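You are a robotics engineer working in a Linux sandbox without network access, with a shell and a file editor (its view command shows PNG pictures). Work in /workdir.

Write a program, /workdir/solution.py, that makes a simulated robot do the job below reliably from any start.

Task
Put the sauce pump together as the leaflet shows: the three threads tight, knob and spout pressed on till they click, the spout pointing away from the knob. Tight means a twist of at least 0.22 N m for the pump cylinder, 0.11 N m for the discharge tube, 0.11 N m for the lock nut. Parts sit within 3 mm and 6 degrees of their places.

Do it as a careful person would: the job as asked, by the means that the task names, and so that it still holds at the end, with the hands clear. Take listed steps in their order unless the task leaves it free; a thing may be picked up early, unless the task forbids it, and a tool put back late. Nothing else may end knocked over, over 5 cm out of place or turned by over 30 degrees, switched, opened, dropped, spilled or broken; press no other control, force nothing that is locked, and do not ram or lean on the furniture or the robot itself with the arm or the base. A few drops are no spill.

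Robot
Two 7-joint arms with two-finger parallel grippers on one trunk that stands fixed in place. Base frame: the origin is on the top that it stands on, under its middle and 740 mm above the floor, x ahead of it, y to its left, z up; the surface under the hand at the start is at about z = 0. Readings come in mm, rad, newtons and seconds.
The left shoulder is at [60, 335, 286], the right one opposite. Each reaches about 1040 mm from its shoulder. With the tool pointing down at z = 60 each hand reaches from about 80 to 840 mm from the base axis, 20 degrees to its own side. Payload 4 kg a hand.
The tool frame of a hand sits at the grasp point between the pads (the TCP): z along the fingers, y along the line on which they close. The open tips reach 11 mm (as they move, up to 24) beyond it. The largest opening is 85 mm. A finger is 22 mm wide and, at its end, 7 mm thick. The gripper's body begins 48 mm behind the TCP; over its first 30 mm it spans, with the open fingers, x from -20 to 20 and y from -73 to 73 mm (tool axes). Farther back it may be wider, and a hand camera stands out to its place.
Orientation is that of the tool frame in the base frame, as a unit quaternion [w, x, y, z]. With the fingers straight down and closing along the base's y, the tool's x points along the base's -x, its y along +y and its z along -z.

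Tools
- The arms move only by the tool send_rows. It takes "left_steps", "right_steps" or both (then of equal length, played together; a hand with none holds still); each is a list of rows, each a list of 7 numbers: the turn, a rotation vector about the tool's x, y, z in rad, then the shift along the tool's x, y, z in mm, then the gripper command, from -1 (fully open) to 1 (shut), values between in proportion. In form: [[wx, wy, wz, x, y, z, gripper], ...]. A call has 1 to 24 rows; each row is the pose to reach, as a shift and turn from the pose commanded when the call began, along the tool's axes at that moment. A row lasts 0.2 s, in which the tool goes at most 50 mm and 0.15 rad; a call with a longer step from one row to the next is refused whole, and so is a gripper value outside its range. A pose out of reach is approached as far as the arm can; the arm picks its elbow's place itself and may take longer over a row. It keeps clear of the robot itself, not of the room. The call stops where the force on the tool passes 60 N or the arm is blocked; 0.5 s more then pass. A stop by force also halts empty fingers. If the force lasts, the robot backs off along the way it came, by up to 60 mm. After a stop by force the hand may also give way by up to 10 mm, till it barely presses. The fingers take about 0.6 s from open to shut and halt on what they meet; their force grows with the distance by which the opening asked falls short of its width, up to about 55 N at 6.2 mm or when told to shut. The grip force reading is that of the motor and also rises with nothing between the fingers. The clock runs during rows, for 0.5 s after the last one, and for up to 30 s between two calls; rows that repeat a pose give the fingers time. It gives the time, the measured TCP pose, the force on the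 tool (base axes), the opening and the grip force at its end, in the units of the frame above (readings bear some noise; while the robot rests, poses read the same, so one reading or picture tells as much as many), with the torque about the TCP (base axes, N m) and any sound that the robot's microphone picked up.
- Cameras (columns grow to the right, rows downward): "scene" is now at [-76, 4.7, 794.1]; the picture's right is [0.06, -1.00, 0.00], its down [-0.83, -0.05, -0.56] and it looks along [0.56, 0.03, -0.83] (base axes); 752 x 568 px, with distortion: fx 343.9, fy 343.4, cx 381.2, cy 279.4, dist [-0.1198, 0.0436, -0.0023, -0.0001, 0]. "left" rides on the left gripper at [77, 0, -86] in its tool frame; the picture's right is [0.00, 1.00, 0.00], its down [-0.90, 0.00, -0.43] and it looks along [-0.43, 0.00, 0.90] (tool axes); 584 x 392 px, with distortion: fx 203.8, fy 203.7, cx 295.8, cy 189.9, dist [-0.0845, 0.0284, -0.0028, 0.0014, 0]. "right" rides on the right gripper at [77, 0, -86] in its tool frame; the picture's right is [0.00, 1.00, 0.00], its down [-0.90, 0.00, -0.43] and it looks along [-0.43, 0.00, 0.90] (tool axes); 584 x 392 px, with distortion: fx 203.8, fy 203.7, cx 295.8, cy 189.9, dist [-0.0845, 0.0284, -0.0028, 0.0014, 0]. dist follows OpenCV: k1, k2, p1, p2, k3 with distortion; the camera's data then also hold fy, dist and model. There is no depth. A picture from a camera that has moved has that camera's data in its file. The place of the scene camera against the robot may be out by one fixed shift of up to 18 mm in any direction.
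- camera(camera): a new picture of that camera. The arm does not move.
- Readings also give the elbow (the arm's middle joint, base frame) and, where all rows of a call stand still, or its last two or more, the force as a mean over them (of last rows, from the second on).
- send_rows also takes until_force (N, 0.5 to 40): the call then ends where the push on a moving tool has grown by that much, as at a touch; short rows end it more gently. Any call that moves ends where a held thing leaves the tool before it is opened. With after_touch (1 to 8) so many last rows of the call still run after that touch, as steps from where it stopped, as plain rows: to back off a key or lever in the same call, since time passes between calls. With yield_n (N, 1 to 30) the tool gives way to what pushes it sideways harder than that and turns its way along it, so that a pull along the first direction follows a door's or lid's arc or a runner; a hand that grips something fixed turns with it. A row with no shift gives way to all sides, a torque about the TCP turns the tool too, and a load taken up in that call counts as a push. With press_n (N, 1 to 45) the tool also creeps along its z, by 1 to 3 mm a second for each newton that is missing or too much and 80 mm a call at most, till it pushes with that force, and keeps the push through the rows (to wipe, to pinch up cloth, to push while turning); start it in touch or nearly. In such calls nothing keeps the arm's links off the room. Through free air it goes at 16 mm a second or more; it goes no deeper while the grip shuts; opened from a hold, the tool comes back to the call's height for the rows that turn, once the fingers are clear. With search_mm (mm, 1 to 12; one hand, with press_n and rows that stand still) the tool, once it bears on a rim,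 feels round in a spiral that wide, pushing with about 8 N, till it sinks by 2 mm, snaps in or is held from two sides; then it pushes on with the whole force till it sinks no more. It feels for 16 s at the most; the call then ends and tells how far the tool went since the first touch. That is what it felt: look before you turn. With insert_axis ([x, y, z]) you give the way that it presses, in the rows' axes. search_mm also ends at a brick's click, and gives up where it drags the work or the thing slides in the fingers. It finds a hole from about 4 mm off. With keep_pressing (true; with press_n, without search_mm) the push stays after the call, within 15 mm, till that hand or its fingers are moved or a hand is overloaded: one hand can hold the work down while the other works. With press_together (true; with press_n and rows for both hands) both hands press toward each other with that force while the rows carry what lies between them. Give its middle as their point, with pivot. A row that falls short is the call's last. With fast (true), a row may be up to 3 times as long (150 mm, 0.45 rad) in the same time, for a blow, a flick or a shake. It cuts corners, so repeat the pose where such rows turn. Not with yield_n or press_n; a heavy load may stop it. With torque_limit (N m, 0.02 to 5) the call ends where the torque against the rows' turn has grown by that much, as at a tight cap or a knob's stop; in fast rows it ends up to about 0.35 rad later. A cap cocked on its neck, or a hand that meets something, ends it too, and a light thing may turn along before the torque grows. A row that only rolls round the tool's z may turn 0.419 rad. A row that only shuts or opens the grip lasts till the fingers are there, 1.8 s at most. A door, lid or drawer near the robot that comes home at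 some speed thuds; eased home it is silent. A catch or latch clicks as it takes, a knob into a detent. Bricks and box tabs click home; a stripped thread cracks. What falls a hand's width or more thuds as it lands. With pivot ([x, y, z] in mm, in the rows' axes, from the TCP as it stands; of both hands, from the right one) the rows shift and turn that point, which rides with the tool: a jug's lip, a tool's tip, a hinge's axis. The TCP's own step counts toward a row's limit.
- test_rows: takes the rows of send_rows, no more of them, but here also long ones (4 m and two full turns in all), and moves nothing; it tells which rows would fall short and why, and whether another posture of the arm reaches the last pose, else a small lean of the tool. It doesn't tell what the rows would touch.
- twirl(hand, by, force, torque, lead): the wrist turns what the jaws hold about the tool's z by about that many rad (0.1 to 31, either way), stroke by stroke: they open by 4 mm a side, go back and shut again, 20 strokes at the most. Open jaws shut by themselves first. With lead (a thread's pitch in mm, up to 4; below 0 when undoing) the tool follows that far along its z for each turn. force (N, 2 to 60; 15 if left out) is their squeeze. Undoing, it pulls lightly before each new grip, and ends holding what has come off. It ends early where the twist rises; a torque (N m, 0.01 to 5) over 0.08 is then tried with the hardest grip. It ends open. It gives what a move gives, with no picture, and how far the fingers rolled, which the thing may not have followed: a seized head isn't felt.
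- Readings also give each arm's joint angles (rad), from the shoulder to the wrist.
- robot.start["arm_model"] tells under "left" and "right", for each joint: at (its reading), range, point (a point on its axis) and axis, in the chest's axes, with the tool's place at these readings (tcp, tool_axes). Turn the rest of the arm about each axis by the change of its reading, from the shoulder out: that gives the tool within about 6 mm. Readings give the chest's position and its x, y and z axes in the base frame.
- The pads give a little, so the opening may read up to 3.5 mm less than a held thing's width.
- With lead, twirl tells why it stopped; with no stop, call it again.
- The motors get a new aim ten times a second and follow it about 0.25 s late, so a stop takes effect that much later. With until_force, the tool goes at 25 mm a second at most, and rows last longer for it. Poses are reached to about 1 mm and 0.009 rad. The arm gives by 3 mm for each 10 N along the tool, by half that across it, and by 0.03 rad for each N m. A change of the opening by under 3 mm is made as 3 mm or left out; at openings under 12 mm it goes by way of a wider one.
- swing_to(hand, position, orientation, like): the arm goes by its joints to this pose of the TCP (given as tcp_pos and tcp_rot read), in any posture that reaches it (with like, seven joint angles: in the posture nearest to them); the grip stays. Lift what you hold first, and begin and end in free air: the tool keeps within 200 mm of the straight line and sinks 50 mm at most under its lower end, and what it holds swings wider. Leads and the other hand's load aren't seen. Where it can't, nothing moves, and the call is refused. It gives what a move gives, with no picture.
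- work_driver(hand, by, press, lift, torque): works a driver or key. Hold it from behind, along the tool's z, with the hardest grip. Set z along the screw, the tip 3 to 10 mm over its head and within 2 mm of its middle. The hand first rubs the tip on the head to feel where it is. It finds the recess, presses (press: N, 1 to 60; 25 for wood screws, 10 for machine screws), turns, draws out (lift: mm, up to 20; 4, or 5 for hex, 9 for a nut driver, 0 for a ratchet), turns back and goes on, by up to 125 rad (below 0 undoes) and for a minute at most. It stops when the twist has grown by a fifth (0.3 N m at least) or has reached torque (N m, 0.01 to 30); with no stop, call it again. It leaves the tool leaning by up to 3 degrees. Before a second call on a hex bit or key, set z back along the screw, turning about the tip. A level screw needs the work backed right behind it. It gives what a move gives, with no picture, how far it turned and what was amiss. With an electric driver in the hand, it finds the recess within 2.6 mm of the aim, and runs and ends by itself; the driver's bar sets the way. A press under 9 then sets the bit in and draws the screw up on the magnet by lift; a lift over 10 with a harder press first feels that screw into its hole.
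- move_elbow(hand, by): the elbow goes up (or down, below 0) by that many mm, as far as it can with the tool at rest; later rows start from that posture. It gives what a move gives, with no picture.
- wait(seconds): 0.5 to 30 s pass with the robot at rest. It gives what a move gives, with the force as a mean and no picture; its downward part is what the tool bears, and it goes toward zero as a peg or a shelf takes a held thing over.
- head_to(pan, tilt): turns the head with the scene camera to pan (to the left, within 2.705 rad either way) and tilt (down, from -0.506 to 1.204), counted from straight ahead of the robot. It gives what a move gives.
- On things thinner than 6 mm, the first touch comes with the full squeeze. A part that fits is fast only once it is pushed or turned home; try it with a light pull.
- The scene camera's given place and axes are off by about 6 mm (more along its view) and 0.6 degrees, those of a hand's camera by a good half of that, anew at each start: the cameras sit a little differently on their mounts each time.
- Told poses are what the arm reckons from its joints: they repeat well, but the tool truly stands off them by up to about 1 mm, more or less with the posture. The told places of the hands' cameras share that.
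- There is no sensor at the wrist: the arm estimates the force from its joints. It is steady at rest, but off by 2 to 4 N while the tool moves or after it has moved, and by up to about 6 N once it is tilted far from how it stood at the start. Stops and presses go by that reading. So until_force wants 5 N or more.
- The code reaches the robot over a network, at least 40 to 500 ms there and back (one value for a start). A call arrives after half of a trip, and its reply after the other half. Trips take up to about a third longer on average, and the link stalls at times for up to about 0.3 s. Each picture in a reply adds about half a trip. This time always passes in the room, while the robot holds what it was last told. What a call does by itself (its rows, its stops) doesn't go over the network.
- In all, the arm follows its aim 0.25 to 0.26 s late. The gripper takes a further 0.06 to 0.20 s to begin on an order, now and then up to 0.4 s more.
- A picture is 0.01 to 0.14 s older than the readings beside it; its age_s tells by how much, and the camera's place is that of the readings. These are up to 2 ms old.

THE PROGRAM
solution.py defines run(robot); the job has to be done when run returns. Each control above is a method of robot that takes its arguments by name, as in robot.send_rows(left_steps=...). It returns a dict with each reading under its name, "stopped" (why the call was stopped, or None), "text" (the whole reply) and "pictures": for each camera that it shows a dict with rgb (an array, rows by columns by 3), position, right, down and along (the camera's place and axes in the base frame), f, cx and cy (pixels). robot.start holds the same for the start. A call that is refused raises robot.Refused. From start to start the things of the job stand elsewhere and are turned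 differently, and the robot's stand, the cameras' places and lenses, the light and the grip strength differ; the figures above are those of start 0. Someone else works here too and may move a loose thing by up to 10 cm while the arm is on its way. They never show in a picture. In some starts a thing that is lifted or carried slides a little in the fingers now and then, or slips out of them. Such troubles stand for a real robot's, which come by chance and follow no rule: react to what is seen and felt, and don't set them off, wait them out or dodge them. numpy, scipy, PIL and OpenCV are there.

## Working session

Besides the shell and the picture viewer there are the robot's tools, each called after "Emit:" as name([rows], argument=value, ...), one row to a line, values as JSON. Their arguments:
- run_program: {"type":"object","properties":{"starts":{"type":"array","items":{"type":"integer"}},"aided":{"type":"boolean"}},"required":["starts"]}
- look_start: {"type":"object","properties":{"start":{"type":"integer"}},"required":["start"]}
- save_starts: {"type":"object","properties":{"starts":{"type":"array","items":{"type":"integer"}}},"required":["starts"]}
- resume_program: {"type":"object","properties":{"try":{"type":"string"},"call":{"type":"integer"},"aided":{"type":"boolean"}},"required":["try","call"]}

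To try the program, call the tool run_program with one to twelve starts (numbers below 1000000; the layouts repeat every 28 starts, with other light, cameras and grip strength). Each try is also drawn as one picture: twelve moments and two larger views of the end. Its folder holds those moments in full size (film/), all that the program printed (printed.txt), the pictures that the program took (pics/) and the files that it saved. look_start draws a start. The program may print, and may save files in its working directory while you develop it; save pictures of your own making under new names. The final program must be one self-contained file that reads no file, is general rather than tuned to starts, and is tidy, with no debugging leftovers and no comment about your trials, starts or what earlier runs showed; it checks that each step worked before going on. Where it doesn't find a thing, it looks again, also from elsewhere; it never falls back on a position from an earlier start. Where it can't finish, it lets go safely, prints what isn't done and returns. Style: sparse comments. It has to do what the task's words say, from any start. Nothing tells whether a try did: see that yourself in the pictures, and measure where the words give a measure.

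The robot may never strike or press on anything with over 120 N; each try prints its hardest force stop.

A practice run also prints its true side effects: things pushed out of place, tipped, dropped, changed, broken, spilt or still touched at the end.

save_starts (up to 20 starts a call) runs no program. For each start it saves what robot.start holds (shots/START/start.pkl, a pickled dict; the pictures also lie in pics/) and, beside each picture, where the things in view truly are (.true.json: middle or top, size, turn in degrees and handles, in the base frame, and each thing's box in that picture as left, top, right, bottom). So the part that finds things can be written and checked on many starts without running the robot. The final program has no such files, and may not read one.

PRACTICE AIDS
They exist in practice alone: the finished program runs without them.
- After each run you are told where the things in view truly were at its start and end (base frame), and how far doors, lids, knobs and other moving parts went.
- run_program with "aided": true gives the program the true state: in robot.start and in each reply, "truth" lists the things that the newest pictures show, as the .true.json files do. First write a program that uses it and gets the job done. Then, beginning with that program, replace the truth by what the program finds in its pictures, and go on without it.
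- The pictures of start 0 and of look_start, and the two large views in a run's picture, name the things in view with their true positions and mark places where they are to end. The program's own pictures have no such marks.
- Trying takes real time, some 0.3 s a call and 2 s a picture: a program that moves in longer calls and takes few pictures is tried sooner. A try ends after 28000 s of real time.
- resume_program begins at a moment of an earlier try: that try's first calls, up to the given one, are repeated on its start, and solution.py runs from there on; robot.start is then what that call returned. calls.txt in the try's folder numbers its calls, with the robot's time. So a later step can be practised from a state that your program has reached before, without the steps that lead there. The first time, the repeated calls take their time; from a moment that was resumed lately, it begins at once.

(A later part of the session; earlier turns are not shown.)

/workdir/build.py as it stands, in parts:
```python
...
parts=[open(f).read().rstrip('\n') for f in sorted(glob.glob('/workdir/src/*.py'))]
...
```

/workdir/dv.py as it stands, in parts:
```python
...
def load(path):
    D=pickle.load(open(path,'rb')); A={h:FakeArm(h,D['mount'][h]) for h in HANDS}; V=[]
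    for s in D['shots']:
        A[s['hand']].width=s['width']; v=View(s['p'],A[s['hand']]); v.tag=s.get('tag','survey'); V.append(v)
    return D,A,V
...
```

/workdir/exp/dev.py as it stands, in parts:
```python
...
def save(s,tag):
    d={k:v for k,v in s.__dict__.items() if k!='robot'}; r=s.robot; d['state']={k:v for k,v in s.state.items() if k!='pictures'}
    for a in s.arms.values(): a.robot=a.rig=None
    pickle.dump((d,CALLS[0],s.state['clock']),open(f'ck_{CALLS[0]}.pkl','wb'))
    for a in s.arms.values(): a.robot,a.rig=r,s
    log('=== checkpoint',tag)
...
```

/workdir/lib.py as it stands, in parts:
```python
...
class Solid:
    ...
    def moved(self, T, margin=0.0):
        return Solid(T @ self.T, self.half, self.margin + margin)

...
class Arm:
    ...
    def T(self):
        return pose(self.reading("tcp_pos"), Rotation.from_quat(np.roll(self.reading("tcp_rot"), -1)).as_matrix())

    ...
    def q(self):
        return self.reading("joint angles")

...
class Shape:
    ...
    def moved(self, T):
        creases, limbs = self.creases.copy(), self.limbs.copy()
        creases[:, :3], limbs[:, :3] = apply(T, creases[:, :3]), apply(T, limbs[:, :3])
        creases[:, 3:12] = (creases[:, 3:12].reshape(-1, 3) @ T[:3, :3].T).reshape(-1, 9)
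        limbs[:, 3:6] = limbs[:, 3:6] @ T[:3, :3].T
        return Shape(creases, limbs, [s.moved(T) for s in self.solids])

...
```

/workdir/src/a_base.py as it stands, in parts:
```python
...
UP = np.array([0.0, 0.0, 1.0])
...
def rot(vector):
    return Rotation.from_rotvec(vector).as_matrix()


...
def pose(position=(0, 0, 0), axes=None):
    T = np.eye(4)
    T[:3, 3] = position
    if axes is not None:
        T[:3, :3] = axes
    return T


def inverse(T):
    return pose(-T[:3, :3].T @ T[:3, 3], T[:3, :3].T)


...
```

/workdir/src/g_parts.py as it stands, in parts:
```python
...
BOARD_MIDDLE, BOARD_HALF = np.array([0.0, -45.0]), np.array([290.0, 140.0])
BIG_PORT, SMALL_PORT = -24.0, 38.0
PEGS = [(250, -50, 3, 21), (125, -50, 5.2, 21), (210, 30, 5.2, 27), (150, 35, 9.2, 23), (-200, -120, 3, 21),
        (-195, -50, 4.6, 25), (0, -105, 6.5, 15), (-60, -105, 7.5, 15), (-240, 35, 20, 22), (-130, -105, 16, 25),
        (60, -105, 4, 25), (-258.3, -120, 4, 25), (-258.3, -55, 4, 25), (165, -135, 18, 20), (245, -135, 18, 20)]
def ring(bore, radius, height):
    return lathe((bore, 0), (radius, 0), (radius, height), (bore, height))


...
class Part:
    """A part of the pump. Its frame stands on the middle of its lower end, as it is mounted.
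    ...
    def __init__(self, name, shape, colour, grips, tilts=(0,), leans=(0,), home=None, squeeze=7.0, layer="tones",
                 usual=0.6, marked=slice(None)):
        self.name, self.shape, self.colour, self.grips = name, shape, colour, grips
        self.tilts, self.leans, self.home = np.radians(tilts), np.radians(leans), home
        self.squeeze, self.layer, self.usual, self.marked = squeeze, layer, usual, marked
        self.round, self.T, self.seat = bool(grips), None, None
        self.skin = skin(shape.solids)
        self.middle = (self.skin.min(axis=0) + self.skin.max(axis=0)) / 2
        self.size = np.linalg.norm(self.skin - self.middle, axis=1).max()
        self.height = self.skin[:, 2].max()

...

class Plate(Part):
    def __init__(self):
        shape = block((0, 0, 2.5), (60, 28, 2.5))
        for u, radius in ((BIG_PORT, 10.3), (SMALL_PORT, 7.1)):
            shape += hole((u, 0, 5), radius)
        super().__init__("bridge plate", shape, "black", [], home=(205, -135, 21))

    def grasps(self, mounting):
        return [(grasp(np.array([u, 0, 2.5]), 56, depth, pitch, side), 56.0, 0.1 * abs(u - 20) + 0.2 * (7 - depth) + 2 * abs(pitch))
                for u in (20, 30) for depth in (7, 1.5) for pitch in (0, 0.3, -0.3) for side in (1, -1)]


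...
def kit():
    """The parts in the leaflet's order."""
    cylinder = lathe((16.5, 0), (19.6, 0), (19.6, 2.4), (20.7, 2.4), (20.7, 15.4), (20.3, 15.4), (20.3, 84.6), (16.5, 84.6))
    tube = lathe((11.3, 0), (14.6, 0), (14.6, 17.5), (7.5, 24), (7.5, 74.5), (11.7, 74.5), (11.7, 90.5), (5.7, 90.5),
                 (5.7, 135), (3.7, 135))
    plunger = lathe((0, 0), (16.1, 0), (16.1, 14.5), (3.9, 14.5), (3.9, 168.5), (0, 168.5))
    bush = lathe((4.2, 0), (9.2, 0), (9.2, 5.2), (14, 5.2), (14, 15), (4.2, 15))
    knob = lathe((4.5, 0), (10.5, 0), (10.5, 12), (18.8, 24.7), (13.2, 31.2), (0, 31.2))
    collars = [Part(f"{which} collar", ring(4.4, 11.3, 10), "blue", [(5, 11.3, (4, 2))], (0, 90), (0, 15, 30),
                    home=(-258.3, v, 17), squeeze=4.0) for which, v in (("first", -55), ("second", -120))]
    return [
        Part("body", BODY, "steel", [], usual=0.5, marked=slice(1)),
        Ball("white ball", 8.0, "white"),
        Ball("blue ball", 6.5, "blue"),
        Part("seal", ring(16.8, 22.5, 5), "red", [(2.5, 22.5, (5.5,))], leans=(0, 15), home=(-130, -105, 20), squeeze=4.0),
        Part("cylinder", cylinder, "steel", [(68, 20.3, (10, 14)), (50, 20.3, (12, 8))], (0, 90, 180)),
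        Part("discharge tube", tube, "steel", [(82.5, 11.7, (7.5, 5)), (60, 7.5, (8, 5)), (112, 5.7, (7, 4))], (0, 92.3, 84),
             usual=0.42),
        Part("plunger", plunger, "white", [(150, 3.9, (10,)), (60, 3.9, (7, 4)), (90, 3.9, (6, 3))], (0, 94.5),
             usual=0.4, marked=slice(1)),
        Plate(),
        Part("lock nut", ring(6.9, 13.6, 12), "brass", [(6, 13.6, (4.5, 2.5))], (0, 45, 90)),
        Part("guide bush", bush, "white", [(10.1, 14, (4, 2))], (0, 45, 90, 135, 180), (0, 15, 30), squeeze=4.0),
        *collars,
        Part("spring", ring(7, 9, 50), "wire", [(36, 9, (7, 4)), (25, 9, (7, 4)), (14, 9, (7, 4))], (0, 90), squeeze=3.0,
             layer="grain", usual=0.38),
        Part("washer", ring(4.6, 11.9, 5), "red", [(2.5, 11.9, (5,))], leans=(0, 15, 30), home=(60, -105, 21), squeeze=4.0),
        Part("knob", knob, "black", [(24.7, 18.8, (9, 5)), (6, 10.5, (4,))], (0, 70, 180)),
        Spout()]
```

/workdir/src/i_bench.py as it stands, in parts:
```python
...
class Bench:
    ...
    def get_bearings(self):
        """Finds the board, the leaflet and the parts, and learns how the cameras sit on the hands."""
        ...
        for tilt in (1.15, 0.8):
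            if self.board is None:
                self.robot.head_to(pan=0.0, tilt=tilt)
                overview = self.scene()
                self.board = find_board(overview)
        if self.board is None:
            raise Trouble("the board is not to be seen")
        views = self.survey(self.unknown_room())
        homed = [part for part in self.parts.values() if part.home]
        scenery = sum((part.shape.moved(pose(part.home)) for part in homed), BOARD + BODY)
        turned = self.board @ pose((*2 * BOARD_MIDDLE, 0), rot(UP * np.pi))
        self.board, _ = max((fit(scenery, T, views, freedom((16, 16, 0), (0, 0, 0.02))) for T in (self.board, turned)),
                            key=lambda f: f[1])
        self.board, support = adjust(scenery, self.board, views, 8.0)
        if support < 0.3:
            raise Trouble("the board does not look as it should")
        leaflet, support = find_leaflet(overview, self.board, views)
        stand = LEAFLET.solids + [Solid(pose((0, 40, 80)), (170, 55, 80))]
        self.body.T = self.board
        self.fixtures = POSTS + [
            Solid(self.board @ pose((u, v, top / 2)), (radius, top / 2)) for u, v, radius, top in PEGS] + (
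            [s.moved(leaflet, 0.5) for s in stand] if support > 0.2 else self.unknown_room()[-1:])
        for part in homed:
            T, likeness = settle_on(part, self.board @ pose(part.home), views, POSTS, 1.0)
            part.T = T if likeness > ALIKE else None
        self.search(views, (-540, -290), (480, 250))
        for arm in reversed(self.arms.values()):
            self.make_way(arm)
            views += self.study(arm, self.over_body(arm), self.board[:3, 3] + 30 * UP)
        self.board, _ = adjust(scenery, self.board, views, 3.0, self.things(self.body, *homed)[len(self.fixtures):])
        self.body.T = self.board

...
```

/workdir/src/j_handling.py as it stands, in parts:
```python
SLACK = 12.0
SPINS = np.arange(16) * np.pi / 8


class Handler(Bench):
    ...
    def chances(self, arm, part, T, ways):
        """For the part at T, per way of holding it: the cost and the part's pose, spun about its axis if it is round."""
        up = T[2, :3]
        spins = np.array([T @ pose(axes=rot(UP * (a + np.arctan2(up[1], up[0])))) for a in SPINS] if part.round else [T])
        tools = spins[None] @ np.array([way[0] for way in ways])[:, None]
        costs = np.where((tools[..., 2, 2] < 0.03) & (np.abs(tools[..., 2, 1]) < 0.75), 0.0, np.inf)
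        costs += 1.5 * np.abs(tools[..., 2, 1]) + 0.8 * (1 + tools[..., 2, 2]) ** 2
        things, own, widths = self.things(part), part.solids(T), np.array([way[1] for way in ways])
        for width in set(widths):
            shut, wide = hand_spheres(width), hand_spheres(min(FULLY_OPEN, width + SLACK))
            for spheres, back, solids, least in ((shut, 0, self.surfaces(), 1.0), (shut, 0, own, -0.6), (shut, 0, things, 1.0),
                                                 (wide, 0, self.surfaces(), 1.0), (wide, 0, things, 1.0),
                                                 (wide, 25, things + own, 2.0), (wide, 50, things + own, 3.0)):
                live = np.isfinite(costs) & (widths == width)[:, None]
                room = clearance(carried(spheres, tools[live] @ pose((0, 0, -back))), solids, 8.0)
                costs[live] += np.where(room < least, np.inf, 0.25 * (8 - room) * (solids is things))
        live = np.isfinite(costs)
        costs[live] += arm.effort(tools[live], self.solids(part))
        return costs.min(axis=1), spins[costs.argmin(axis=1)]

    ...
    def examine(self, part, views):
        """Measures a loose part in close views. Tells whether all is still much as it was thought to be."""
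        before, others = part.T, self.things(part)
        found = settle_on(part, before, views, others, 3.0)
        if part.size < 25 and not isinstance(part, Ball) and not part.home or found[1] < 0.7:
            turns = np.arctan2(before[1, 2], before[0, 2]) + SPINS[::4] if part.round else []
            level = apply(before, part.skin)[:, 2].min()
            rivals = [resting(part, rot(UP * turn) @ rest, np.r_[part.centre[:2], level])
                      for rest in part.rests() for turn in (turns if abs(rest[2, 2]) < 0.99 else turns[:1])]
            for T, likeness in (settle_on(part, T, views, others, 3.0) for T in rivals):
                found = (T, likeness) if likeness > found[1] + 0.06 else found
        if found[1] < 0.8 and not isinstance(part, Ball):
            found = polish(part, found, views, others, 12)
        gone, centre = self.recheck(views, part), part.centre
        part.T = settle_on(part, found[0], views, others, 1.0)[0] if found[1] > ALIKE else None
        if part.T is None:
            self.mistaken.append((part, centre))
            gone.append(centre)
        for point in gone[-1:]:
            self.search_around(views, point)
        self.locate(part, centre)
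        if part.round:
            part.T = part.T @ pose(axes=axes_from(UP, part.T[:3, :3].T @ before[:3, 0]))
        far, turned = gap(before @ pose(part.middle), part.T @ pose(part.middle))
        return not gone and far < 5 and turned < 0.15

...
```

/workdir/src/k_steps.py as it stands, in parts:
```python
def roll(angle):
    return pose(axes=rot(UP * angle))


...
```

```bash
cd /workdir && cat src/k_steps.py exp/dev.py exp/x1.py exp/x2.py lg.sh th.py build.py
```

```text
def roll(angle):
    return pose(axes=rot(UP * angle))


class Assembler(Handler):
    def mounted(self):
        return [part for part in self.parts.values() if part.seat is not None]

    def place_pump(self, T):
        for part in self.mounted():
            part.T = T @ part.seat

    def in_the_way(self, views):
        """What may hide the pump in each of the views."""
        loose = [solid for part in self.loose() if part.T is not None for solid in part.solids()]
        for view in views:
            arm = view.arm
            view.blinds = view.blinds + (arm.part.solids(view.tool @ arm.held) if arm.part else [])
        return loose

    def sight_pump(self, views):
        shape = sum((part.shape.moved(part.seat) for part in self.mounted()), Shape())
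        solids, T = self.in_the_way(views), shifted(self.body.T, UP * (self.board[2, 3] - self.body.T[2, 3]))
        T, _ = fit(shape, T, views, freedom((5, 5, 0), (0, 0, 0.07)), solids)
        T, support = fit(shape, T, views, freedom((1, 1, 0.6), (0, 0, 0.01)), solids)
        self.place_pump(T)
        return support

    def sight_rod(self, views):
        """The rod's pose; it leans as far as its piston lets it."""
        rod = self.parts["plunger"]
        upper = lathe((3.9, 90), (3.9, 168.5), (0, 168.5))
        solids = self.in_the_way([]) + [s for p in self.mounted() if p is not rod for s in p.solids()]
        T, support = fit(upper, rod.T, views, freedom((0.5, 0.5, 0.7), (0.025, 0.025, 0)), solids, pivot=7 * UP)
        return T, support

    def turning_room(self, arm, solids):
        """How far the open hand can roll back and forth."""
        angles = np.arange(0, 6.5, 0.1)
        spheres, room = hand_spheres(min(FULLY_OPEN, arm.gripped + 9)), []
        for sign, limit in ((-1, arm.kin.low[6]), (1, arm.kin.high[6])):
            space = clearance(carried(spheres, np.array([arm.T @ roll(sign * a) for a in angles])), solids, 8.0)
            blocked = (space < min(4.0, space[0] - 0.5)) | (0.9 * angles > sign * (limit - arm.q[6]) - 0.3)
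            room.append(angles[max(np.argmax(np.r_[blocked, True]) - 1, 0)])
        return room
import pickle,time,os,glob,json,traceback,functools,sys
np.set_printoptions(suppress=True,precision=2,linewidth=200)
LOG=open('log.txt','a',buffering=1)
CALLS=[0]; THUMBS=[]; BENCH=[None]
def log(*a): print(f"[{BENCH[0].state['clock']:.0f}s c{CALLS[0]}]",*a,file=LOG)
class Spy:
    def __init__(s,r): s.r=r; s.start=r.start; s.Refused=r.Refused
    def __getattr__(s,n):
        f=getattr(s.r,n)
        def g(**k):
            CALLS[0]+=1
            try: r=f(**k)
            except s.Refused as e: log('REFUSED',n,e); raise
            if n!='camera':
                extra=[l for l in r['text'].splitlines() if not re.match(r'(clock|left_|right_|chest|head|left joints|right joints)',l) and l.strip()]
                if extra or n not in('send_rows','move_elbow'): log('  >',n,{a:b for a,b in k.items() if 'steps' not in a and a not in('position','orientation','like')},' | '.join(extra)[:400])
            return r
        return g
def thumb(view,items,c,text,half=45,solids=()):
    x,y=np.clip(np.int32(view.project(np.array(c,float))),0,[583,391]); x0,y0=x-half,y-half; sc=240/(2*half)
    im=cv2.copyMakeBorder(view.rgb[...,::-1],300,300,300,300,0)[y0+300:y0+300+2*half,x0+300:x0+300+2*half]
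    im=cv2.resize(im,(240,240),interpolation=cv2.INTER_CUBIC)
    for k,(shape,T) in enumerate(items):
        p,_,_=shape.edges(apply(inverse(T),view.eye)); p=apply(T,p)
        for uv in view.project(p[view.sees(p,solids)]) if len(p) else ():
            cv2.circle(im,tuple(np.int32(((uv-(x0,y0)+.5)*sc-.5)*8)),7,((0,255,0),(255,0,255),(255,255,0))[k%3],-1,cv2.LINE_AA,3)
    text=f'{len(THUMBS)} {text}'
    cv2.putText(im,text,(2,13),0,.45,(0,0,0),3); cv2.putText(im,text,(2,13),0,.45,(255,255,255),1)
    os.makedirs('th',exist_ok=True); cv2.imwrite(f'th/{len(THUMBS):03d}.jpg',im); THUMBS.append(text); return len(THUMBS)-1
def half_for(view,part,T): return int(np.clip(1.15*part.size*204/norm(view.eye-apply(T,part.middle))+12,35,150))
def inB(T,p=(0,0,0)): return apply(inverse(BENCH[0].board)@T,p).round(1)
def tilt(T): return round(float(np.degrees(np.arccos(np.clip(T[2,2],-1,1)))),1)
def after(cls,name):
    def deco(h):
        f=getattr(cls,name)
        @functools.wraps(f)
        def g(s,*a,**k):
            t=time.process_time()
            try: r=f(s,*a,**k)
            except Trouble as e: log('  !',name,e); raise
            h(s,r,time.process_time()-t,*a,**k); return r
        setattr(cls,name,g)
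    return deco
@after(Bench,'search')
def _(s,r,t,views,*a): log(f'search {t:.1f}s',len(views),'views; missing',[p.name for p in s.loose() if p.T is None])
@after(Bench,'get_bearings')
def _(s,r,t):
    log(f'bearings {t:.1f}s',s.board[:3,3],[(a.correction[:3,3]) for a in s.arms.values()])
    log('  ',' | '.join(f'{p.name} {inB(p.T,p.middle).round().astype(int)} t{tilt(p.T):.0f}' for p in s.parts.values() if p.T is not None))
@after(Bench,'recheck')
def _(s,r,t,*a):
    if r: log('GONE',[apply(inverse(s.board),c).round() for c in r],[p.name for p in s.loose() if p.T is None])
@after(Handler,'next_move')
def _(s,r,t,part,seat):
    (arm,way,T,end),final=r; G=T@way[0]; E=end@way[0]
    log(f'plan {part.name} {t:.1f}s',arm.name,'final' if final else f'to {inB(end)} t{tilt(end)}','w',way[1],'pitch',round(180-tilt(way[0])),'tool tilt',round(180-tilt(G)),'->',round(180-tilt(E)),'from',inB(T,part.middle),'t',tilt(T))
@after(Handler,'examine')
def _(s,r,t,part,views):
    k=[thumb(v,[(part.shape,part.T)],part.centre,part.name,half_for(v,part,part.T)) for v in views]
    log(f'examine {part.name} {t:.1f}s',r,inB(part.T,part.middle),'t',tilt(part.T),'like %.2f'%settle_on(part,part.T,views,s.things(part),1.)[1],'th',k)
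@after(Handler,'take')
def _(s,r,t,arm,part,way):
    if r: log('taken',part.name,'width %.1f/%.1f now %.1f'%(arm.gripped,way[1],arm.width),'grip',s.state[arm.name+'_gripper_force'])
_mh=Handler.measure_held
def mh(s,arm,views):
    h=arm.held; r=_mh(s,arm,views); p=arm.part; v=views[-1].in_hand()
    k=thumb(v,[(p.shape,arm.held)],apply(arm.held,p.middle),'held '+p.name,half_for(v,p,arm.held))
    log('held',p.name,'%.2f'%r,'d',apply(arm.held,p.middle)-apply(h,p.middle),np.degrees(rotvec(arm.held[:3,:3]@h[:3,:3].T)).round(1),'end',arm.held[:3,3],'th',k); return r
Handler.measure_held=mh
import types
_m=sys.modules['solmod']=types.ModuleType('solmod')
for _c in (Arm,Part,Ball,Plate,Spout,Solid,Shape,Kinematics,View): _c.__module__='solmod'; setattr(_m,_c.__name__,_c)
def save(s,tag):
    d={k:v for k,v in s.__dict__.items() if k!='robot'}; r=s.robot; d['state']={k:v for k,v in s.state.items() if k!='pictures'}
    for a in s.arms.values(): a.robot=a.rig=None
    pickle.dump((d,CALLS[0],s.state['clock']),open(f'ck_{CALLS[0]}.pkl','wb'))
    for a in s.arms.values(): a.robot,a.rig=r,s
    log('=== checkpoint',tag)
VIEWS=[]
_pic=Arm.picture
def pic(arm):
    v=_pic(arm); os.makedirs('vw',exist_ok=True); d={k:x for k,x in v.__dict__.items() if k not in('arm','rgb')}; d['png']=cv2.imencode('.png',v.rgb)[1]; d['hand']=arm.name
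    pickle.dump(d,open(f'vw/{CALLS[0]}.pkl','wb')); return v
Arm.picture=pic
def begin(robot,cls):
    r=Spy(robot)
    if 'arm_model' in robot.start and robot.start['clock']==0:
        s=BENCH[0]=cls(r); return s,True
    st=os.getcwd().split('start')[-1]; C=[]
    for f in sorted(glob.glob(f'/workdir/runs/*_start{st}/ck_*.pkl'))[::-1]:
        try: d,c,clock=pickle.load(open(f,'rb'))
        except Exception: continue
        if abs(clock-robot.start['clock'])<.06: break
        if clock<robot.start['clock']: C.append((f.split('/')[-2],clock,f))
    else:
        d,c,clock=pickle.load(open(max(C)[2],'rb')); print('approximate checkpoint',max(C))
    s=BENCH[0]=cls.__new__(cls); s.__dict__.update(d); s.robot=r; s.state=robot.start; CALLS[0]=c
    for a in s.arms.values(): a.robot,a.rig=r,s
    for p in kit():
        q=s.parts[p.name]; q.__dict__.update({k:v for k,v in p.__dict__.items() if k not in('T','seat')})
    return s,False
def truth(s,cam,*names):
    T=s.robot.camera(camera=cam).get('truth') or []
    return [(t['name'][-8:],apply(inverse(s.board),t['centre']).round(1).tolist(),t['yaw'],t['tilt'],t['foot_top_z']) for t in T if t['name'] in names]
def st(s,arm,tag='',*more):
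    log(tag,'tcp',inB(arm.T),'yaw %.1f'%np.degrees(np.arctan2(arm.T[1,0],arm.T[0,0])),'F',arm.force,'M',arm.reading('torque').round(3).tolist(),'w',arm.width,'g',s.state[arm.name+'_gripper_force'],*more)
def approach(s,p,u,z,mouth,rod=False):
    seat=s.body.T@pose((u,0,z))
    arm,seat=s.fetch(p,seat)
    local=inverse(s.body.T)@seat
    tool=s.tool_for(arm,seat); top=seat[:3,3]+UP*(mouth-z)
    V=s.study(arm,shifted(tool,UP*(mouth-z+15)),top,[tool],np.hypot(*p.skin[:,:2].T).max()+10)
    s.check_grip(arm); s.measure_held(arm,V); sup=s.sight_pump(V)
    shape=sum((q.shape.moved(q.seat) for q in s.mounted()),Shape())
    log('pump',round(sup,2),inB(s.body.T),np.degrees(rotvec((inverse(s.board)@s.body.T)[:3,:3])).round(1),[thumb(v,[(shape,s.body.T)],top,'pump',70) for v in V])
    seat=s.body.T@local
    if rod:
        R,sup=s.sight_rod(V); tip=apply(R,(0,0,168.5)); log('rod',round(sup,2),inB(R,(0,0,168.5)),tilt(R),[thumb(v,[(s.parts['plunger'].shape,R)],top,'rod',40) for v in V])
        seat=shifted(seat,(tip-seat[:3,3])*(1,1,0))
    tool=s.tool_for(arm,seat)
    above=shifted(tool,UP*(mouth-z+3))
    arm.travel(above,s.solids(),[tool]); arm.settle(above); log('settled',arm.T[:3,3]-above[:3,3])
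    return arm,tool
def done(s,arm,p,u,z,name):
    s.let_go(arm); p.seat=pose((u,0,z)); s.place_pump(s.body.T)
    v=arm.picture(); thumb(v,[(p.shape,p.T)],p.centre,'done',70); log(truth(s,arm.name,name,'pump body')); save(s,p.name)
def screw(s,arm,p,name,press=4.0):
    width=arm.gripped; others=s.solids(p); total=0
    for k in range(14):
        back,forth=s.turning_room(arm,others)
        if k:
            arm.grip(width+9); arm.move(shifted(arm.T,0*UP)); arm.send([arm.aim@roll(-a) for a in np.linspace(0,back,int(back/.4)+2)[1:]]); arm.grip(0.); forth+=back
        a0=arm.T; base=arm.aim
        arm.move(shifted(arm.aim,-press*UP)); st(s,arm,f'stroke {k} {forth:.1f}')
        rows=[shifted(arm.aim@roll(a),-UP*a*2/6.283) for a in np.linspace(0,forth,int(forth/.14)+2)[1:]]
        stop=None
        for i in range(0,len(rows),12):
            stop=arm.send(rows[i:i+12],torque_limit=0.3); st(s,arm,'   ',stop)
            if stop: break
        log(truth(s,arm.name,name,'pump body'))
        if stop: break
    for i in range(8):
        arm.move(arm.aim@roll(.04)); st(s,arm,'proof',truth(s,arm.name,name,'pump body'))
    arm.grip(width+9); st(s,arm,'opened')
def run(robot):
    s,fresh=begin(robot,Assembler); P=s.parts
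    try:
        if fresh: s.get_bearings(); save(s,'bearings')
        for name,u,z,mouth,zz,tn in (('white ball',-24,35.5,38,26,'large valve ball'),('blue ball',38,35,36,26,'small valve ball'),('seal',-24,31.5,38,26,'cylinder seal')):
            if P[name].seat is not None: continue
            arm,tool=approach(s,P[name],u,z,mouth)
            stp=arm.move(arm.aimed_at(tool),shift=2.5,until_force=8.); log('down',stp,arm.T[:3,3]-tool[:3,3],arm.force)
            done(s,arm,P[name],u,zz,tn)
        for name,u,z,mouth,zz,tn in (('cylinder',-24,31,38,31,'pump cylinder'),('discharge tube',38,29,36,29,'discharge tube')):
            if P[name].seat is not None: continue
            arm,tool=approach(s,P[name],u,z,mouth); save(s,'over '+name)
            for k in range(8):
                arm.move(shifted(arm.aim,-1.5*UP)); st(s,arm,'down',inB(arm.T@arm.held))
                if arm.force[2]>4: break
            log(truth(s,arm.name,tn))
            screw(s,arm,P[name],tn,3.0)
            done(s,arm,P[name],u,zz,tn)
        arm,tool=approach(s,P['plunger'],-24,38,116); save(s,'over plunger')
    except Exception: log(traceback.format_exc()); print(traceback.format_exc()[-400:])
def run(robot):
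    s,fresh=begin(robot,Assembler)
    try:
        p=s.parts['seal']; seat=s.body.T@pose((-24,0,31.5))
        (arm,way,p.T,end),final=s.next_move(p,seat); s.make_way(arm); arm.grip(70)
        tool=p.T@way[0]; V=s.study(arm,tool@pose((0,0,-50)),p.centre,[tool]); s.examine(p,V)
        c=p.centre; T0=pose((c[0],c[1],37.5),axes_from(-UP,tool[:3,0])); arm.opening=52; arm.travel(shifted(T0,30*UP),s.solids(),[T0])
        def seal():
            T=[t for t in s.robot.camera(camera=arm.name)['truth'] if t['name']=='cylinder seal'][0]
            yaw=np.degrees(np.arctan2(arm.T[1,1],arm.T[0,1]))
            return apply(inverse(arm.T),T['centre']).round(1).tolist(),T['tilt'],round((yaw-T['yaw'])%30),arm.width,s.state[arm.name+'_gripper_force'],T['yaw']
        for ang in (0,15,7,22):
          for w in (43.3,42.9,42.5,42.1,41.7):
            y=seal()[-1]; cur=np.degrees(np.arctan2(T0[1,1],T0[0,1])); d=(y+ang-cur+15)%30-15
            T1=pose(T0[:3,3],rot(UP*np.radians(d))@T0[:3,:3])
            arm.aim=arm.T; arm.move(T1,shift=6); arm.settle(T1,.5,2); arm.grip(w); a=seal()
            r=arm.move(shifted(arm.aim,10*UP),shift=8); b=seal(); arm.command('wait',seconds=4.); c=seal()
            log(ang,w,'OK  ' if c[0][2]<20 else 'lost',a[:5],b[:5],c[:5])
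            if c[0][2]<20: arm.move(shifted(T1,(c[0][2]-a[0][2]+.5)*UP),shift=4)
            arm.grip(52)
    except Exception: log(traceback.format_exc()); print(traceback.format_exc()[-400:])
#!/bin/bash
cat runs/*$1/log.txt | sed -E 's/\.0([],) ])/\1/g; s/ +/ /g; s/np.float64//g' | cut -c1-${2:-230}
import sys,glob,cv2
from dv import sheet
ims=[]
for a in sys.argv[1:]:
    d,*r=a.split(':'); F=sorted(glob.glob(glob.glob(f'runs/*{d}')[-1]+'/th/*.jpg'))
    if r:
        K=[]
        for x in r[0].split(','):
            lo,_,hi=x.partition('-'); K+=list(range(int(lo),int(hi or lo)+1))
        F=[F[k] for k in K if k<len(F)]
    ims+=[cv2.imread(f) for f in F]
sheet(ims,min(6,len(ims)),'v/a.png')
import sys,glob
parts=[open(f).read().rstrip('\n') for f in sorted(glob.glob('/workdir/src/*.py'))]
args=sys.argv[1:]
open('/workdir/lib.py','w').write('\n\n\n'.join(parts)+'\n')
parts+=[open(f).read().rstrip('\n') for f in args]
open('/workdir/solution.py','w').write('\n\n\n'.join(parts)+'\n')
```

```bash
cd /workdir && python3 - <<'E'
import re
p='src/g_parts.py'; s=open(p).read()
s=s.replace('''        Part("seal", ring(16.8, 22.5, 5), "red", [(2.5, 22.5, (5.5,))], leans=(0, 15), home=(-130, -105, 20), squeeze=4.0),
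''','''        Seal(),
''')
s=s.replace('''class Plate(Part):''','''class Seal(Part):
    """A soft ring: it buckles in any but the lightest grip, and holds best by its flats."""

    def __init__(self):
        super().__init__("seal", ring(16.8, 22.5, 5), "red", [(2.5, 22.5, (5.5,))], home=(-130, -105, 20), squeeze=1.9)
        self.home, self.spins = self.home @ roll(np.radians(15)), np.radians(np.arange(0, 360, 30))


class Plate(Part):''')
s=s.replace("self.tilts, self.leans, self.home = np.radians(tilts), np.radians(leans), home","self.tilts, self.leans, self.home = np.radians(tilts), np.radians(leans), home and pose(home)")
s=s.replace("self.round, self.T, self.seat = bool(grips), None, None","self.round, self.spins, self.T, self.seat = bool(grips), SPINS, None, None")
s=s.replace("BIG_PORT, SMALL_PORT = -24.0, 38.0\n","BIG_PORT, SMALL_PORT = -24.0, 38.0\nSPINS = np.arange(16) * np.pi / 8\n")
open(p,'w').write(s)
p='src/a_base.py'; s=open(p).read()
s=s.replace('''def inverse(T):''','''def roll(angle):
    return pose(axes=rot(UP * angle))


def inverse(T):''')
open(p,'w').write(s)
p='src/k_steps.py'; s=open(p).read()
s=s.replace('''def roll(angle):
    return pose(axes=rot(UP * angle))


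''','')
open(p,'w').write(s)
p='src/j_handling.py'; s=open(p).read()
s=s.replace("SPINS = np.arange(16) * np.pi / 8\n","")
s=s.replace('''        up = T[2, :3]
        spins = np.array([T @ pose(axes=rot(UP * (a + np.arctan2(up[1], up[0])))) for a in SPINS] if part.round else [T])
''','''        top = np.arctan2(T[2, 1], T[2, 0]) if abs(T[2, 2]) < 0.98 else 0.0
        spins = np.array([T @ roll(top + a) for a in part.spins] if part.round else [T])
''')
s=s.replace("and not part.home or found[1]","and part.home is None or found[1]")
open(p,'w').write(s)
p='src/i_bench.py'; s=open(p).read()
s=s.replace("if part.home]","if part.home is not None]").replace("part.shape.moved(pose(part.home))","part.shape.moved(part.home)").replace("self.board @ pose(part.home)","self.board @ part.home")
open(p,'w').write(s)
p='exp/dev.py'; s=open(p).read()
s=s.replace("(Arm,Part,Ball,Plate,Spout,Solid,Shape,Kinematics,View)","(Arm,Part,Ball,Seal,Plate,Spout,Solid,Shape,Kinematics,View)")
s=s.replace("q=s.parts[p.name]; q.__dict__.update(","q=s.parts[p.name]; q.__class__=p.__class__; q.__dict__.update(")
open(p,'w').write(s)
p='exp/x1.py'; s=open(p).read()
s=s.replace("        if fresh: s.get_bearings(); save(s,'bearings')\n","        if fresh: s.get_bearings(); save(s,'bearings')\n        if P['seal'].seat is None: P['seal'].T=pose(P['seal'].T[:3,3],(s.board@P['seal'].home)[:3,:3])\n")
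open(p,'w').write(s)
E
grep -n "home" src/*.py; python3 build.py exp/dev.py exp/x1.py; python3 -c "import lib; print([p.name for p in lib.kit()])"
```

```text
src/g_parts.py:37:    def __init__(self, name, shape, colour, grips, tilts=(0,), leans=(0,), home=None, squeeze=7.0, layer="tones",
src/g_parts.py:40:        self.tilts, self.leans, self.home = np.radians(tilts), np.radians(leans), home and pose(home)
src/g_parts.py:86:        super().__init__("seal", ring(16.8, 22.5, 5), "red", [(2.5, 22.5, (5.5,))], home=(-130, -105, 20), squeeze=1.9)
src/g_parts.py:87:        self.home, self.spins = self.home @ roll(np.radians(15)), np.radians(np.arange(0, 360, 30))
src/g_parts.py:95:        super().__init__("bridge plate", shape, "black", [], home=(205, -135, 21))
src/g_parts.py:150:                    home=(-258.3, v, 17), squeeze=4.0) for which, v in (("first", -55), ("second", -120))]
src/g_parts.py:167:        Part("washer", ring(4.6, 11.9, 5), "red", [(2.5, 11.9, (5,))], leans=(0, 15, 30), home=(60, -105, 21), squeeze=4.0),
src/i_bench.py:92:        homed = [part for part in self.parts.values() if part.home is not None]
src/i_bench.py:93:        scenery = sum((part.shape.moved(part.home) for part in homed), BOARD + BODY)
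src/i_bench.py:106:        for part in homed:
src/i_bench.py:107:            T, likeness = settle_on(part, self.board @ part.home, views, POSTS, 1.0)
src/i_bench.py:113:        self.board, _ = adjust(scenery, self.board, views, 3.0, self.things(self.body, *homed)[len(self.fixtures):])
src/j_handling.py:100:        if part.size < 25 and not isinstance(part, Ball) and part.home is None or found[1] < 0.7:
['body', 'white ball', 'blue ball', 'seal', 'cylinder', 'discharge tube', 'plunger', 'bridge plate', 'lock nut', 'guide bush', 'first collar', 'second collar', 'spring', 'washer', 'knob', 'spout']
```

Emit:
resume_program(try="018_start8", call=93, aided=true)

```text
start 8: the program ran to its end; ended at 450 s after 113 calls; force stops 0; side effects: sauce pump leaflet is still touched; picture: runs/025_start8/film.png
truly, at the start (base frame, mm): large valve ball middle [386.0, 27.0, 20.0], turned 72.0 degrees; cylinder seal middle [651.0, -28.0, 23.0], turned 135.0 degrees; plunger middle [610.0, -267.0, 96.0], turned 67.0 degrees; bridge plate middle [435.0, 230.0, 24.0], turned 135.0 degrees; guide bush middle [642.0, 41.0, 20.0], turned -141.0 degrees; gauging collar middle [752.0, -108.0, 22.0], turned 135.0 degrees; gauging collar middle [706.0, -154.0, 22.0], turned 135.0 degrees; return spring middle [358.0, -1.0, 37.0], turned 37.0 degrees; spring washer middle [516.0, 106.0, 24.0], turned 135.0 degrees; pump cylinder middle [772.0, -51.0, 33.0], turned -140.0 degrees; discharge tube middle [487.0, -130.0, 23.0], turned -84.0 degrees; lock nut middle [385.0, 156.0, 18.0], turned -30.0 degrees; pump knob middle [274.0, 277.0, 16.0], turned -16.0 degrees; pump spout middle [553.0, 14.0, 21.0], turned 164.0 degrees; sauce pump leaflet middle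 [318.0, -220.0, 133.0], turned 140.0 degrees; pump body middle [484.0, -10.0, 25.0], turned 135.0 degrees
truly, at the end (base frame, mm): large valve ball middle [510.0, -18.0, 34.0], turned 90.0 degrees; small valve ball middle [468.0, 27.0, 33.0], turned 167.0 degrees; cylinder seal middle [510.0, -18.0, 29.0], turned 118.0 degrees; plunger middle [610.0, -267.0, 96.0], turned 67.0 degrees; bridge plate middle [435.0, 230.0, 24.0], turned 135.0 degrees; guide bush middle [642.0, 41.0, 20.0], turned -141.0 degrees; gauging collar middle [752.0, -108.0, 22.0], turned 135.0 degrees; gauging collar middle [706.0, -154.0, 22.0], turned 135.0 degrees; return spring middle [358.0, -1.0, 37.0], turned 37.0 degrees; spring washer middle [516.0, 106.0, 24.0], turned 135.0 degrees; pump cylinder middle [510.0, -19.0, 78.0], turned -60.0 degrees; discharge tube middle [487.0, -130.0, 23.0], turned -84.0 degrees; lock nut middle [385.0, 156.0, 18.0], turned -30.0 degrees; pump knob middle [274.0, 277.0, 16.0], turned -16.0 degrees; pump spout middle [553.0, 14.0, 21.0], turned 164.0 degrees; pump body middle [494.0, -1.0, 25.0], turned 133.0 degrees
approximate checkpoint ('018_start8', 226.4, '/workdir/runs/018_start8/ck_93.pkl')
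   arm,seat=s.fetch(p,seat)
             ~~~~~~~^^^^^^^^
  File "solution.py", line 1575, in fetch
    taken = self.take(arm, part, way)
  File "solution.py", line 1665, in g
    try: r=f(s,*a,**k)
           ~^^^^^^^^^^
  File "solution.py", line 1510, in take
    raise Trouble(f"the {arm.name} hand can't get at the {part.name}")
<run_path>.Trouble: the right hand can't get at the discharge tube
```

```bash
cd /workdir && ./lg.sh 025_start8 260; python3 th.py 025_start8
```

```text
[228s c93] plan seal 0.4s right final w 45 pitch 0 tool tilt 0 -> 0 from [-130. -105.2 22.6] t 0.0
[239s c98] examine seal 0.2s True [-129.7 -104.4 22.2] t 0.6 like 1.15 th [0, 1]
[247s c102] taken seal width 43.7/45 now 43.7 grip 0.4
[256s c106] held seal 0.55 d [-0.29 0.84 0.18] [-0.2 -1.2 -0. ] end [-0.1 0.84 19.56] th 2
[256s c106] pump 0.46 [ 0.1 0.9 -0.4] [ 0. 0. -0.8] [3, 4]
[261s c110] settled [ 0.37 -0.28 0.39]
[263s c111] down None [-0.13 -0.08 -0.51] [-1.4 0. 2.9]
[266s c115] [('der seal', [-24.4, 0, 28.8], 119, 0, [26, 31]), ('ump body', [0.3, 0.7, 24.8], 135, 0, [12, 38])]
[266s c115] === checkpoint seal
[266s c115] plan cylinder 0.6s left to [-132. -30. 12.] t0 w 40.6 pitch 45 tool tilt 44 -> 45 from [-232.3 -175.4 33.5] t 89.3
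[294s c124] examine cylinder 0.5s True [-232.4 -175.7 33.9] t 90.1 like 0.73 th [6, 7]
[306s c130] taken cylinder width 40.9/40.6 now 40.9 grip 41.7
[311s c132] held cylinder 0.52 d [-1.08 0.94 0.12] [ 0.1 -0.4 0.1] end [-48.99 0.64 60.27] th 8
[318s c136] plan cylinder 0.2s left final w 40.6 pitch 0 tool tilt 0 -> 0 from [-132. -30. 54.3] t 0.0
[344s c145] examine cylinder 0.2s False [-133.1 -34.8 56. ] t 0.9 like 0.80 th [9, 10]
[344s c145] plan cylinder 0.2s right final w 40.6 pitch 0 tool tilt 1 -> 0 from [-133.1 -34.8 56. ] t 0.9
[369s c153] examine cylinder 0.3s True [-132.1 -33.4 54.5] t 0.8 like 0.82 th [11, 12]
[381s c159] taken cylinder width 40.9/40.6 now 40.9 grip 41.3
[390s c163] held cylinder 0.62 d [ 0.5 0.63 -0.67] [ 0.6 -0.2 0. ] end [-0.15 0.37 79.54] th 13
[390s c163] pump 0.56 [ 0. 0.4 -0.8] [ 0. 0. -0.2] [14, 15]
[396s c167] settled [-0.2 0.14 -0.16]
[396s c167] === checkpoint over cylinder
[397s c168] down tcp [-23.9 0.5 117.4] yaw -67.8 F [-0.1 -0.9 -1. ] M [0.17, -0.11, 0.15] w 40.9 g 41.2 [-24.1 1.7 37.8]
[398s c169] down tcp [-23.9 0.4 117.4] yaw -67.8 F [-1.3 -1.5 1.9] M [0.2, -0.07, 0.12] w 40.9 g 41.4 [-24.2 1.7 37.8]
[399s c170] down tcp [-23.9 0.5 117.4] yaw -67.8 F [-2.2 -1.9 6. ] M [0.19, -0.04, 0.14] w 40.9 g 40.9 [-24.1 1.7 37.8]
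[399s c171] [('cylinder', [-23.7, 0.8, 78.8], -160, 0, [37, 122])]
[401s c172] stroke 0 4.6 tcp [-24. 0.5 117.3] yaw -67.8 F [-3.7 -2.8 11.5] M [0.15, -0.01, 0.15] w 40.9 g 41.1
[404s c173] tcp [-24.2 0.3 116.8] yaw -163.7 F [-2.8 -1.7 8.6] M [0.16, 0.04, 0.08] w 40.9 g 41.1 None
[404s c174] > send_rows {'torque_limit': 0.3} right hand out of reach, approached as far as the arm can: row 4 (row 4: joint 7 at its end (1 is at the shoulder); short by 0 mm and 0.07 rad) | the right upper arm leant on something, up to 10 N
[407s c174] tcp [-24.6 -0.2 116.7] yaw 168.3 F [-2.9 -2.8 7.5] M [-0.08, -0.03, 0.02] w 40.9 g 40.4 None
[407s c175] > send_rows {'torque_limit': 0.3} right hand out of reach, approached as far as the arm can: row 1 (row 1: joint 7 at its end (1 is at the shoulder); short by 0 mm and 0.14 rad) | the right upper arm leant on something, up to 7 N
[408s c175] tcp [-24.5 -0.3 116.7] yaw 168.3 F [-3.1 -2.4 7.6] M [-0.05, -0.05, 0.02] w 40.9 g 40.6 None
[408s c176] [('cylinder', [-24.4, 0, 78.8], 76, 0, [36, 121]), ('ump body', [-0.4, 0, 24.8], 135, 0, [12, 38])]
[408s c177] > send_rows {} the right upper arm leant on something, up to 10 N
[410s c178] > send_rows {} the right upper arm leant on something, up to 5 N
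[420s c181] stroke 1 6.4 tcp [-23.9 -1. 117.3] yaw -52.1 F [-1.5 -1.2 6.4] M [-0.02, -0.11, 0.04] w 40.9 g 41.3
[423s c182] tcp [-24.6 -0.8 116.4] yaw -147.6 F [-0.8 -1.9 7.2] M [0.32, 0.28, 0.04] w 40.3 g 42 None
[423s c183] > send_rows {'torque_limit': 0.3} right hand out of reach, approached as far as the arm can: row 6 (row 6: joint 7 at its end (1 is at the shoulder); short by 0 mm and 0.087 rad) | the right upper arm leant on something, up to 57 N | hardest press 
[426s c183] tcp [-25.6 -3.1 116.9] yaw 168.9 F [ 2.3 -1.7 2. ] M [0.1, -0.03, -0.08] w 40.3 g 41.7 stopped in row 7 (right hand): the arm was blocked (upper arm on something outside); the commanded pose is now the measured one
[426s c184] [('cylinder', [-25.8, -2.8, 77.8], -61, 0, [36, 120]), ('ump body', [-1.8, -4.2, 24.8], 133, 0, [12, 38])]
[426s c185] > send_rows {} the right upper arm leant on something, up to 59 N | hardest press of base, trunk or arm so far: 56 N | stops so far: 2 | stopped in row 1 (right hand): the arm was blocked (upper arm on something outside); the commanded pose is now 
[428s c186] proof tcp [-22.7 -6.4 120.8] yaw 168.4 F [-1. -1.4 -5.5] M [0.04, -0.31, -0.11] w 40 g 42.4 [('cylinder', [-22.3, -7.7, 81.8], -61, 3, [38, 126]), ('ump body', [-1.1, -10.6, 28.8], 133, 3, [13, 45])]
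[428s c187] > send_rows {} the right upper arm leant on something, up to 51 N | hardest press of base, trunk or arm so far: 56 N | stops so far: 2
[430s c188] proof tcp [-22.8 -7. 120.8] yaw 168.3 F [-1.5 -0.5 -5. ] M [-0.16, -0.33, -0.07] w 40 g 41.7 [('cylinder', [-22.3, -7.7, 81.8], -61, 3, [39, 126]), ('ump body', [0.3, -10.6, 28.8], 133, 3, [13, 45])]
[430s c189] > send_rows {} the right upper arm leant on something, up to 50 N | hardest press of base, trunk or arm so far: 56 N | stops so far: 2
[432s c190] proof tcp [-22.4 -7.2 120.7] yaw 168.3 F [-1.6 -0.4 -5. ] M [-0.16, -0.34, -0.05] w 40 g 42 [('cylinder', [-22.3, -7.7, 81.8], -61, 3, [39, 126]), ('ump body', [0.3, -10.6, 28.8], 133, 3, [13, 45])]
[432s c191] > send_rows {} the right upper arm leant on something, up to 50 N | hardest press of base, trunk or arm so far: 56 N | stops so far: 2
[434s c192] proof tcp [-22.2 -7.2 120.7] yaw 168.3 F [-1.5 -0.4 -5.1] M [-0.16, -0.31, -0.07] w 40 g 41.5 [('cylinder', [-22.3, -7.7, 81.8], -61, 3, [39, 126]), ('ump body', [0.3, -10.6, 28.8], 133, 3, [13, 45])]
[434s c193] > send_rows {} the right upper arm leant on something, up to 50 N | hardest press of base, trunk or arm so far: 56 N | stops so far: 2
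[436s c194] proof tcp [-22.1 -7.2 120.7] yaw 168.4 F [-1.6 -0.5 -5.1] M [-0.15, -0.36, -0.06] w 40 g 41.8 [('cylinder', [-22.3, -7.7, 81.8], -61, 3, [39, 126]), ('ump body', [0.3, -10.6, 28.8], 133, 3, [13, 45])]
[436s c195] > send_rows {} the right upper arm leant on something, up to 50 N | hardest press of base, trunk or arm so far: 56 N | stops so far: 2
[438s c196] proof tcp [-22. -7.3 120.7] yaw 168.4 F [-1.6 -0.6 -5. ] M [-0.14, -0.35, -0.07] w 40 g 41.7 [('cylinder', [-22.3, -7.7, 81.8], -61, 3, [39, 126]), ('ump body', [0.3, -10.6, 28.8], 133, 3, [13, 45])]
[438s c197] > send_rows {} the right upper arm leant on something, up to 50 N | hardest press of base, trunk or arm so far: 56 N | stops so far: 2
[439s c198] proof tcp [-22. -7.3 120.7] yaw 168.4 F [-1.6 -0.5 -5.2] M [-0.16, -0.36, -0.07] w 40 g 41.9 [('cylinder', [-22.3, -7.7, 81.8], -61, 3, [39, 126]), ('ump body', [0.3, -10.6, 28.8], 133, 3, [13, 45])]
[439s c199] > send_rows {} the right upper arm leant on something, up to 50 N | hardest press of base, trunk or arm so far: 56 N | stops so far: 2
[441s c200] proof tcp [-22. -7.3 120.7] yaw 168.4 F [-1.7 -0.6 -5.2] M [-0.14, -0.35, -0.08] w 40 g 41.9 [('cylinder', [-22.3, -7.7, 81.8], -61, 3, [39, 126]), ('ump body', [0.3, -10.6, 28.8], 133, 3, [13, 45])]
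[441s c201] > send_rows {} the right upper arm leant on something, up to 50 N | hardest press of base, trunk or arm so far: 56 N | stops so far: 2
[444s c201] opened tcp [-21.4 -8.2 124.5] yaw 168.2 F [-1. -0.7 0.7] M [0.07, -0.19, -0.17] w 49.6 g 0.1
[444s c202] > send_rows {} the right upper arm leant on something, up to 44 N | hardest press of base, trunk or arm so far: 56 N | stops so far: 2
[445s c203] > send_rows {} right hand out of reach, approached as far as the arm can: row 2 (row 2: joint 7 at its end (1 is at the shoulder); short by 14 mm and 0.017 rad) | the right upper arm leant on something, up to 42 N | hardest press of base, trunk or 
[446s c205] [('cylinder', [-24.4, -11.3, 77.8], -60, 0, [36, 120]), ('ump body', [-0.4, -12.7, 24.8], 133, 0, [12, 38])]
[446s c205] === checkpoint cylinder
[446s c205] plan discharge tube 0.9s right to [-132. 54. 12.] t0 w 23.4 pitch 60 tool tilt 23 -> 60 from [-85.7 82.1 22.9] t 83.3
[446s c206] > send_rows {} hardest press of base, trunk or arm so far: 56 N | stops so far: 2
[450s c206] ! take the right hand can't get at the discharge tube
[450s c206] Traceback (most recent call last):
 File "solution.py", line 1785, in run
 arm,tool=approach(s,P[name],u,z,mouth); save(s,'over '+name)
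 ~~~~~~~~^^^^^^^^^^^^^^^^^^^^^
 File "solution.py", line 1737, in approach
 arm,seat=s.fetch(p,seat)
 ~~~~~~~^^^^^^^^
 File "solution.py", line 1575, in fetch
 taken = self.take(arm, part, way)
 File "solution.py", line 1665, in g
 try: r=f(s,*a,**k)
 ~^^^^^^^^^^
 File "solution.py", line 1510, in take
 raise Trouble(f"the {arm.name} hand can't get at the {part.name}")
<run_path>.Trouble: the right hand can't get at the discharge tube
```

View /workdir/runs/025_start8/film.png

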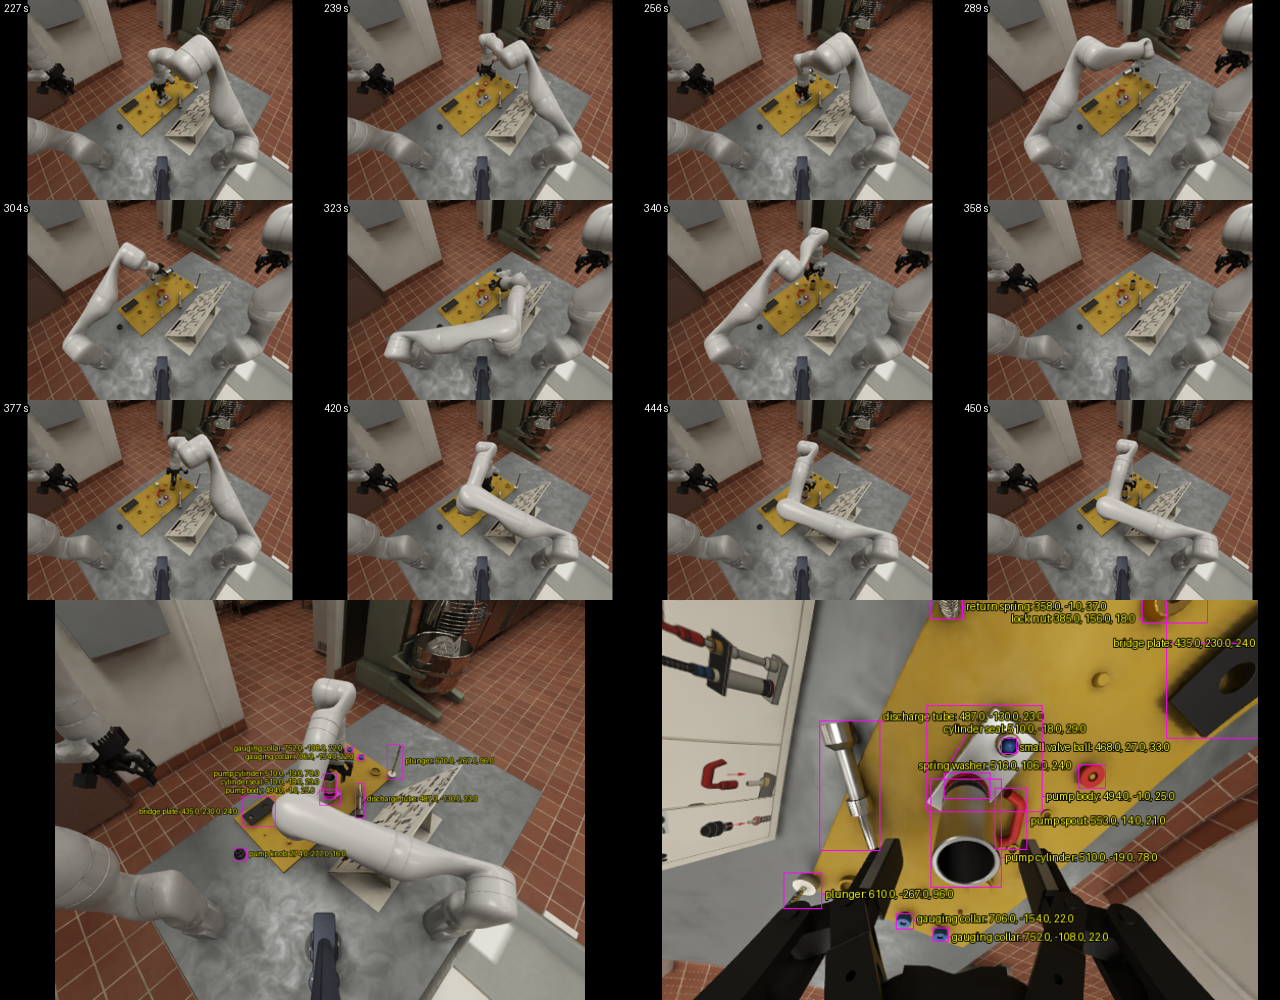

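```bash
cd /workdir && ls runs/025_start8; sed -n 170,176p runs/025_start8/calls.txt | cut -c1-300; python3 - <<'E'
import pickle,sys,types
import numpy as np
import lib
m=sys.modules['solmod']=lib
d,c,clock=pickle.load(open('runs/025_start8/ck_167.pkl','rb'))
print(d['state']['right_joint angles'], d['arms']['right'].kin.low, d['arms']['right'].kin.high)
d,c,clock=pickle.load(open('runs/025_start8/ck_205.pkl','rb'))
print(d['state']['right_joint angles'])
E
```

```text
calls.txt
ck_115.pkl
ck_167.pkl
ck_205.pkl
film
film.png
log.txt
pics
printed.txt
solution.py
th
vw
170 399.1 s send_rows
171 399.7 s camera
172 401.0 s send_rows
173 404.4 s send_rows
174 406.7 s send_rows
175 407.9 s send_rows
176 408.4 s camera
[0.906, 0.759, 0.531, 1.447, -0.4, 1.056, -1.477] [-3.05433 -2.19911 -3.05433  0.03491 -3.05433 -2.04204 -3.05433] [3.05433 2.19911 3.05433 2.53073 3.05433 2.04204 3.05433]
[1.227, 1.424, 1.904, 1.456, -1.459, 1.908, -3.065]
```

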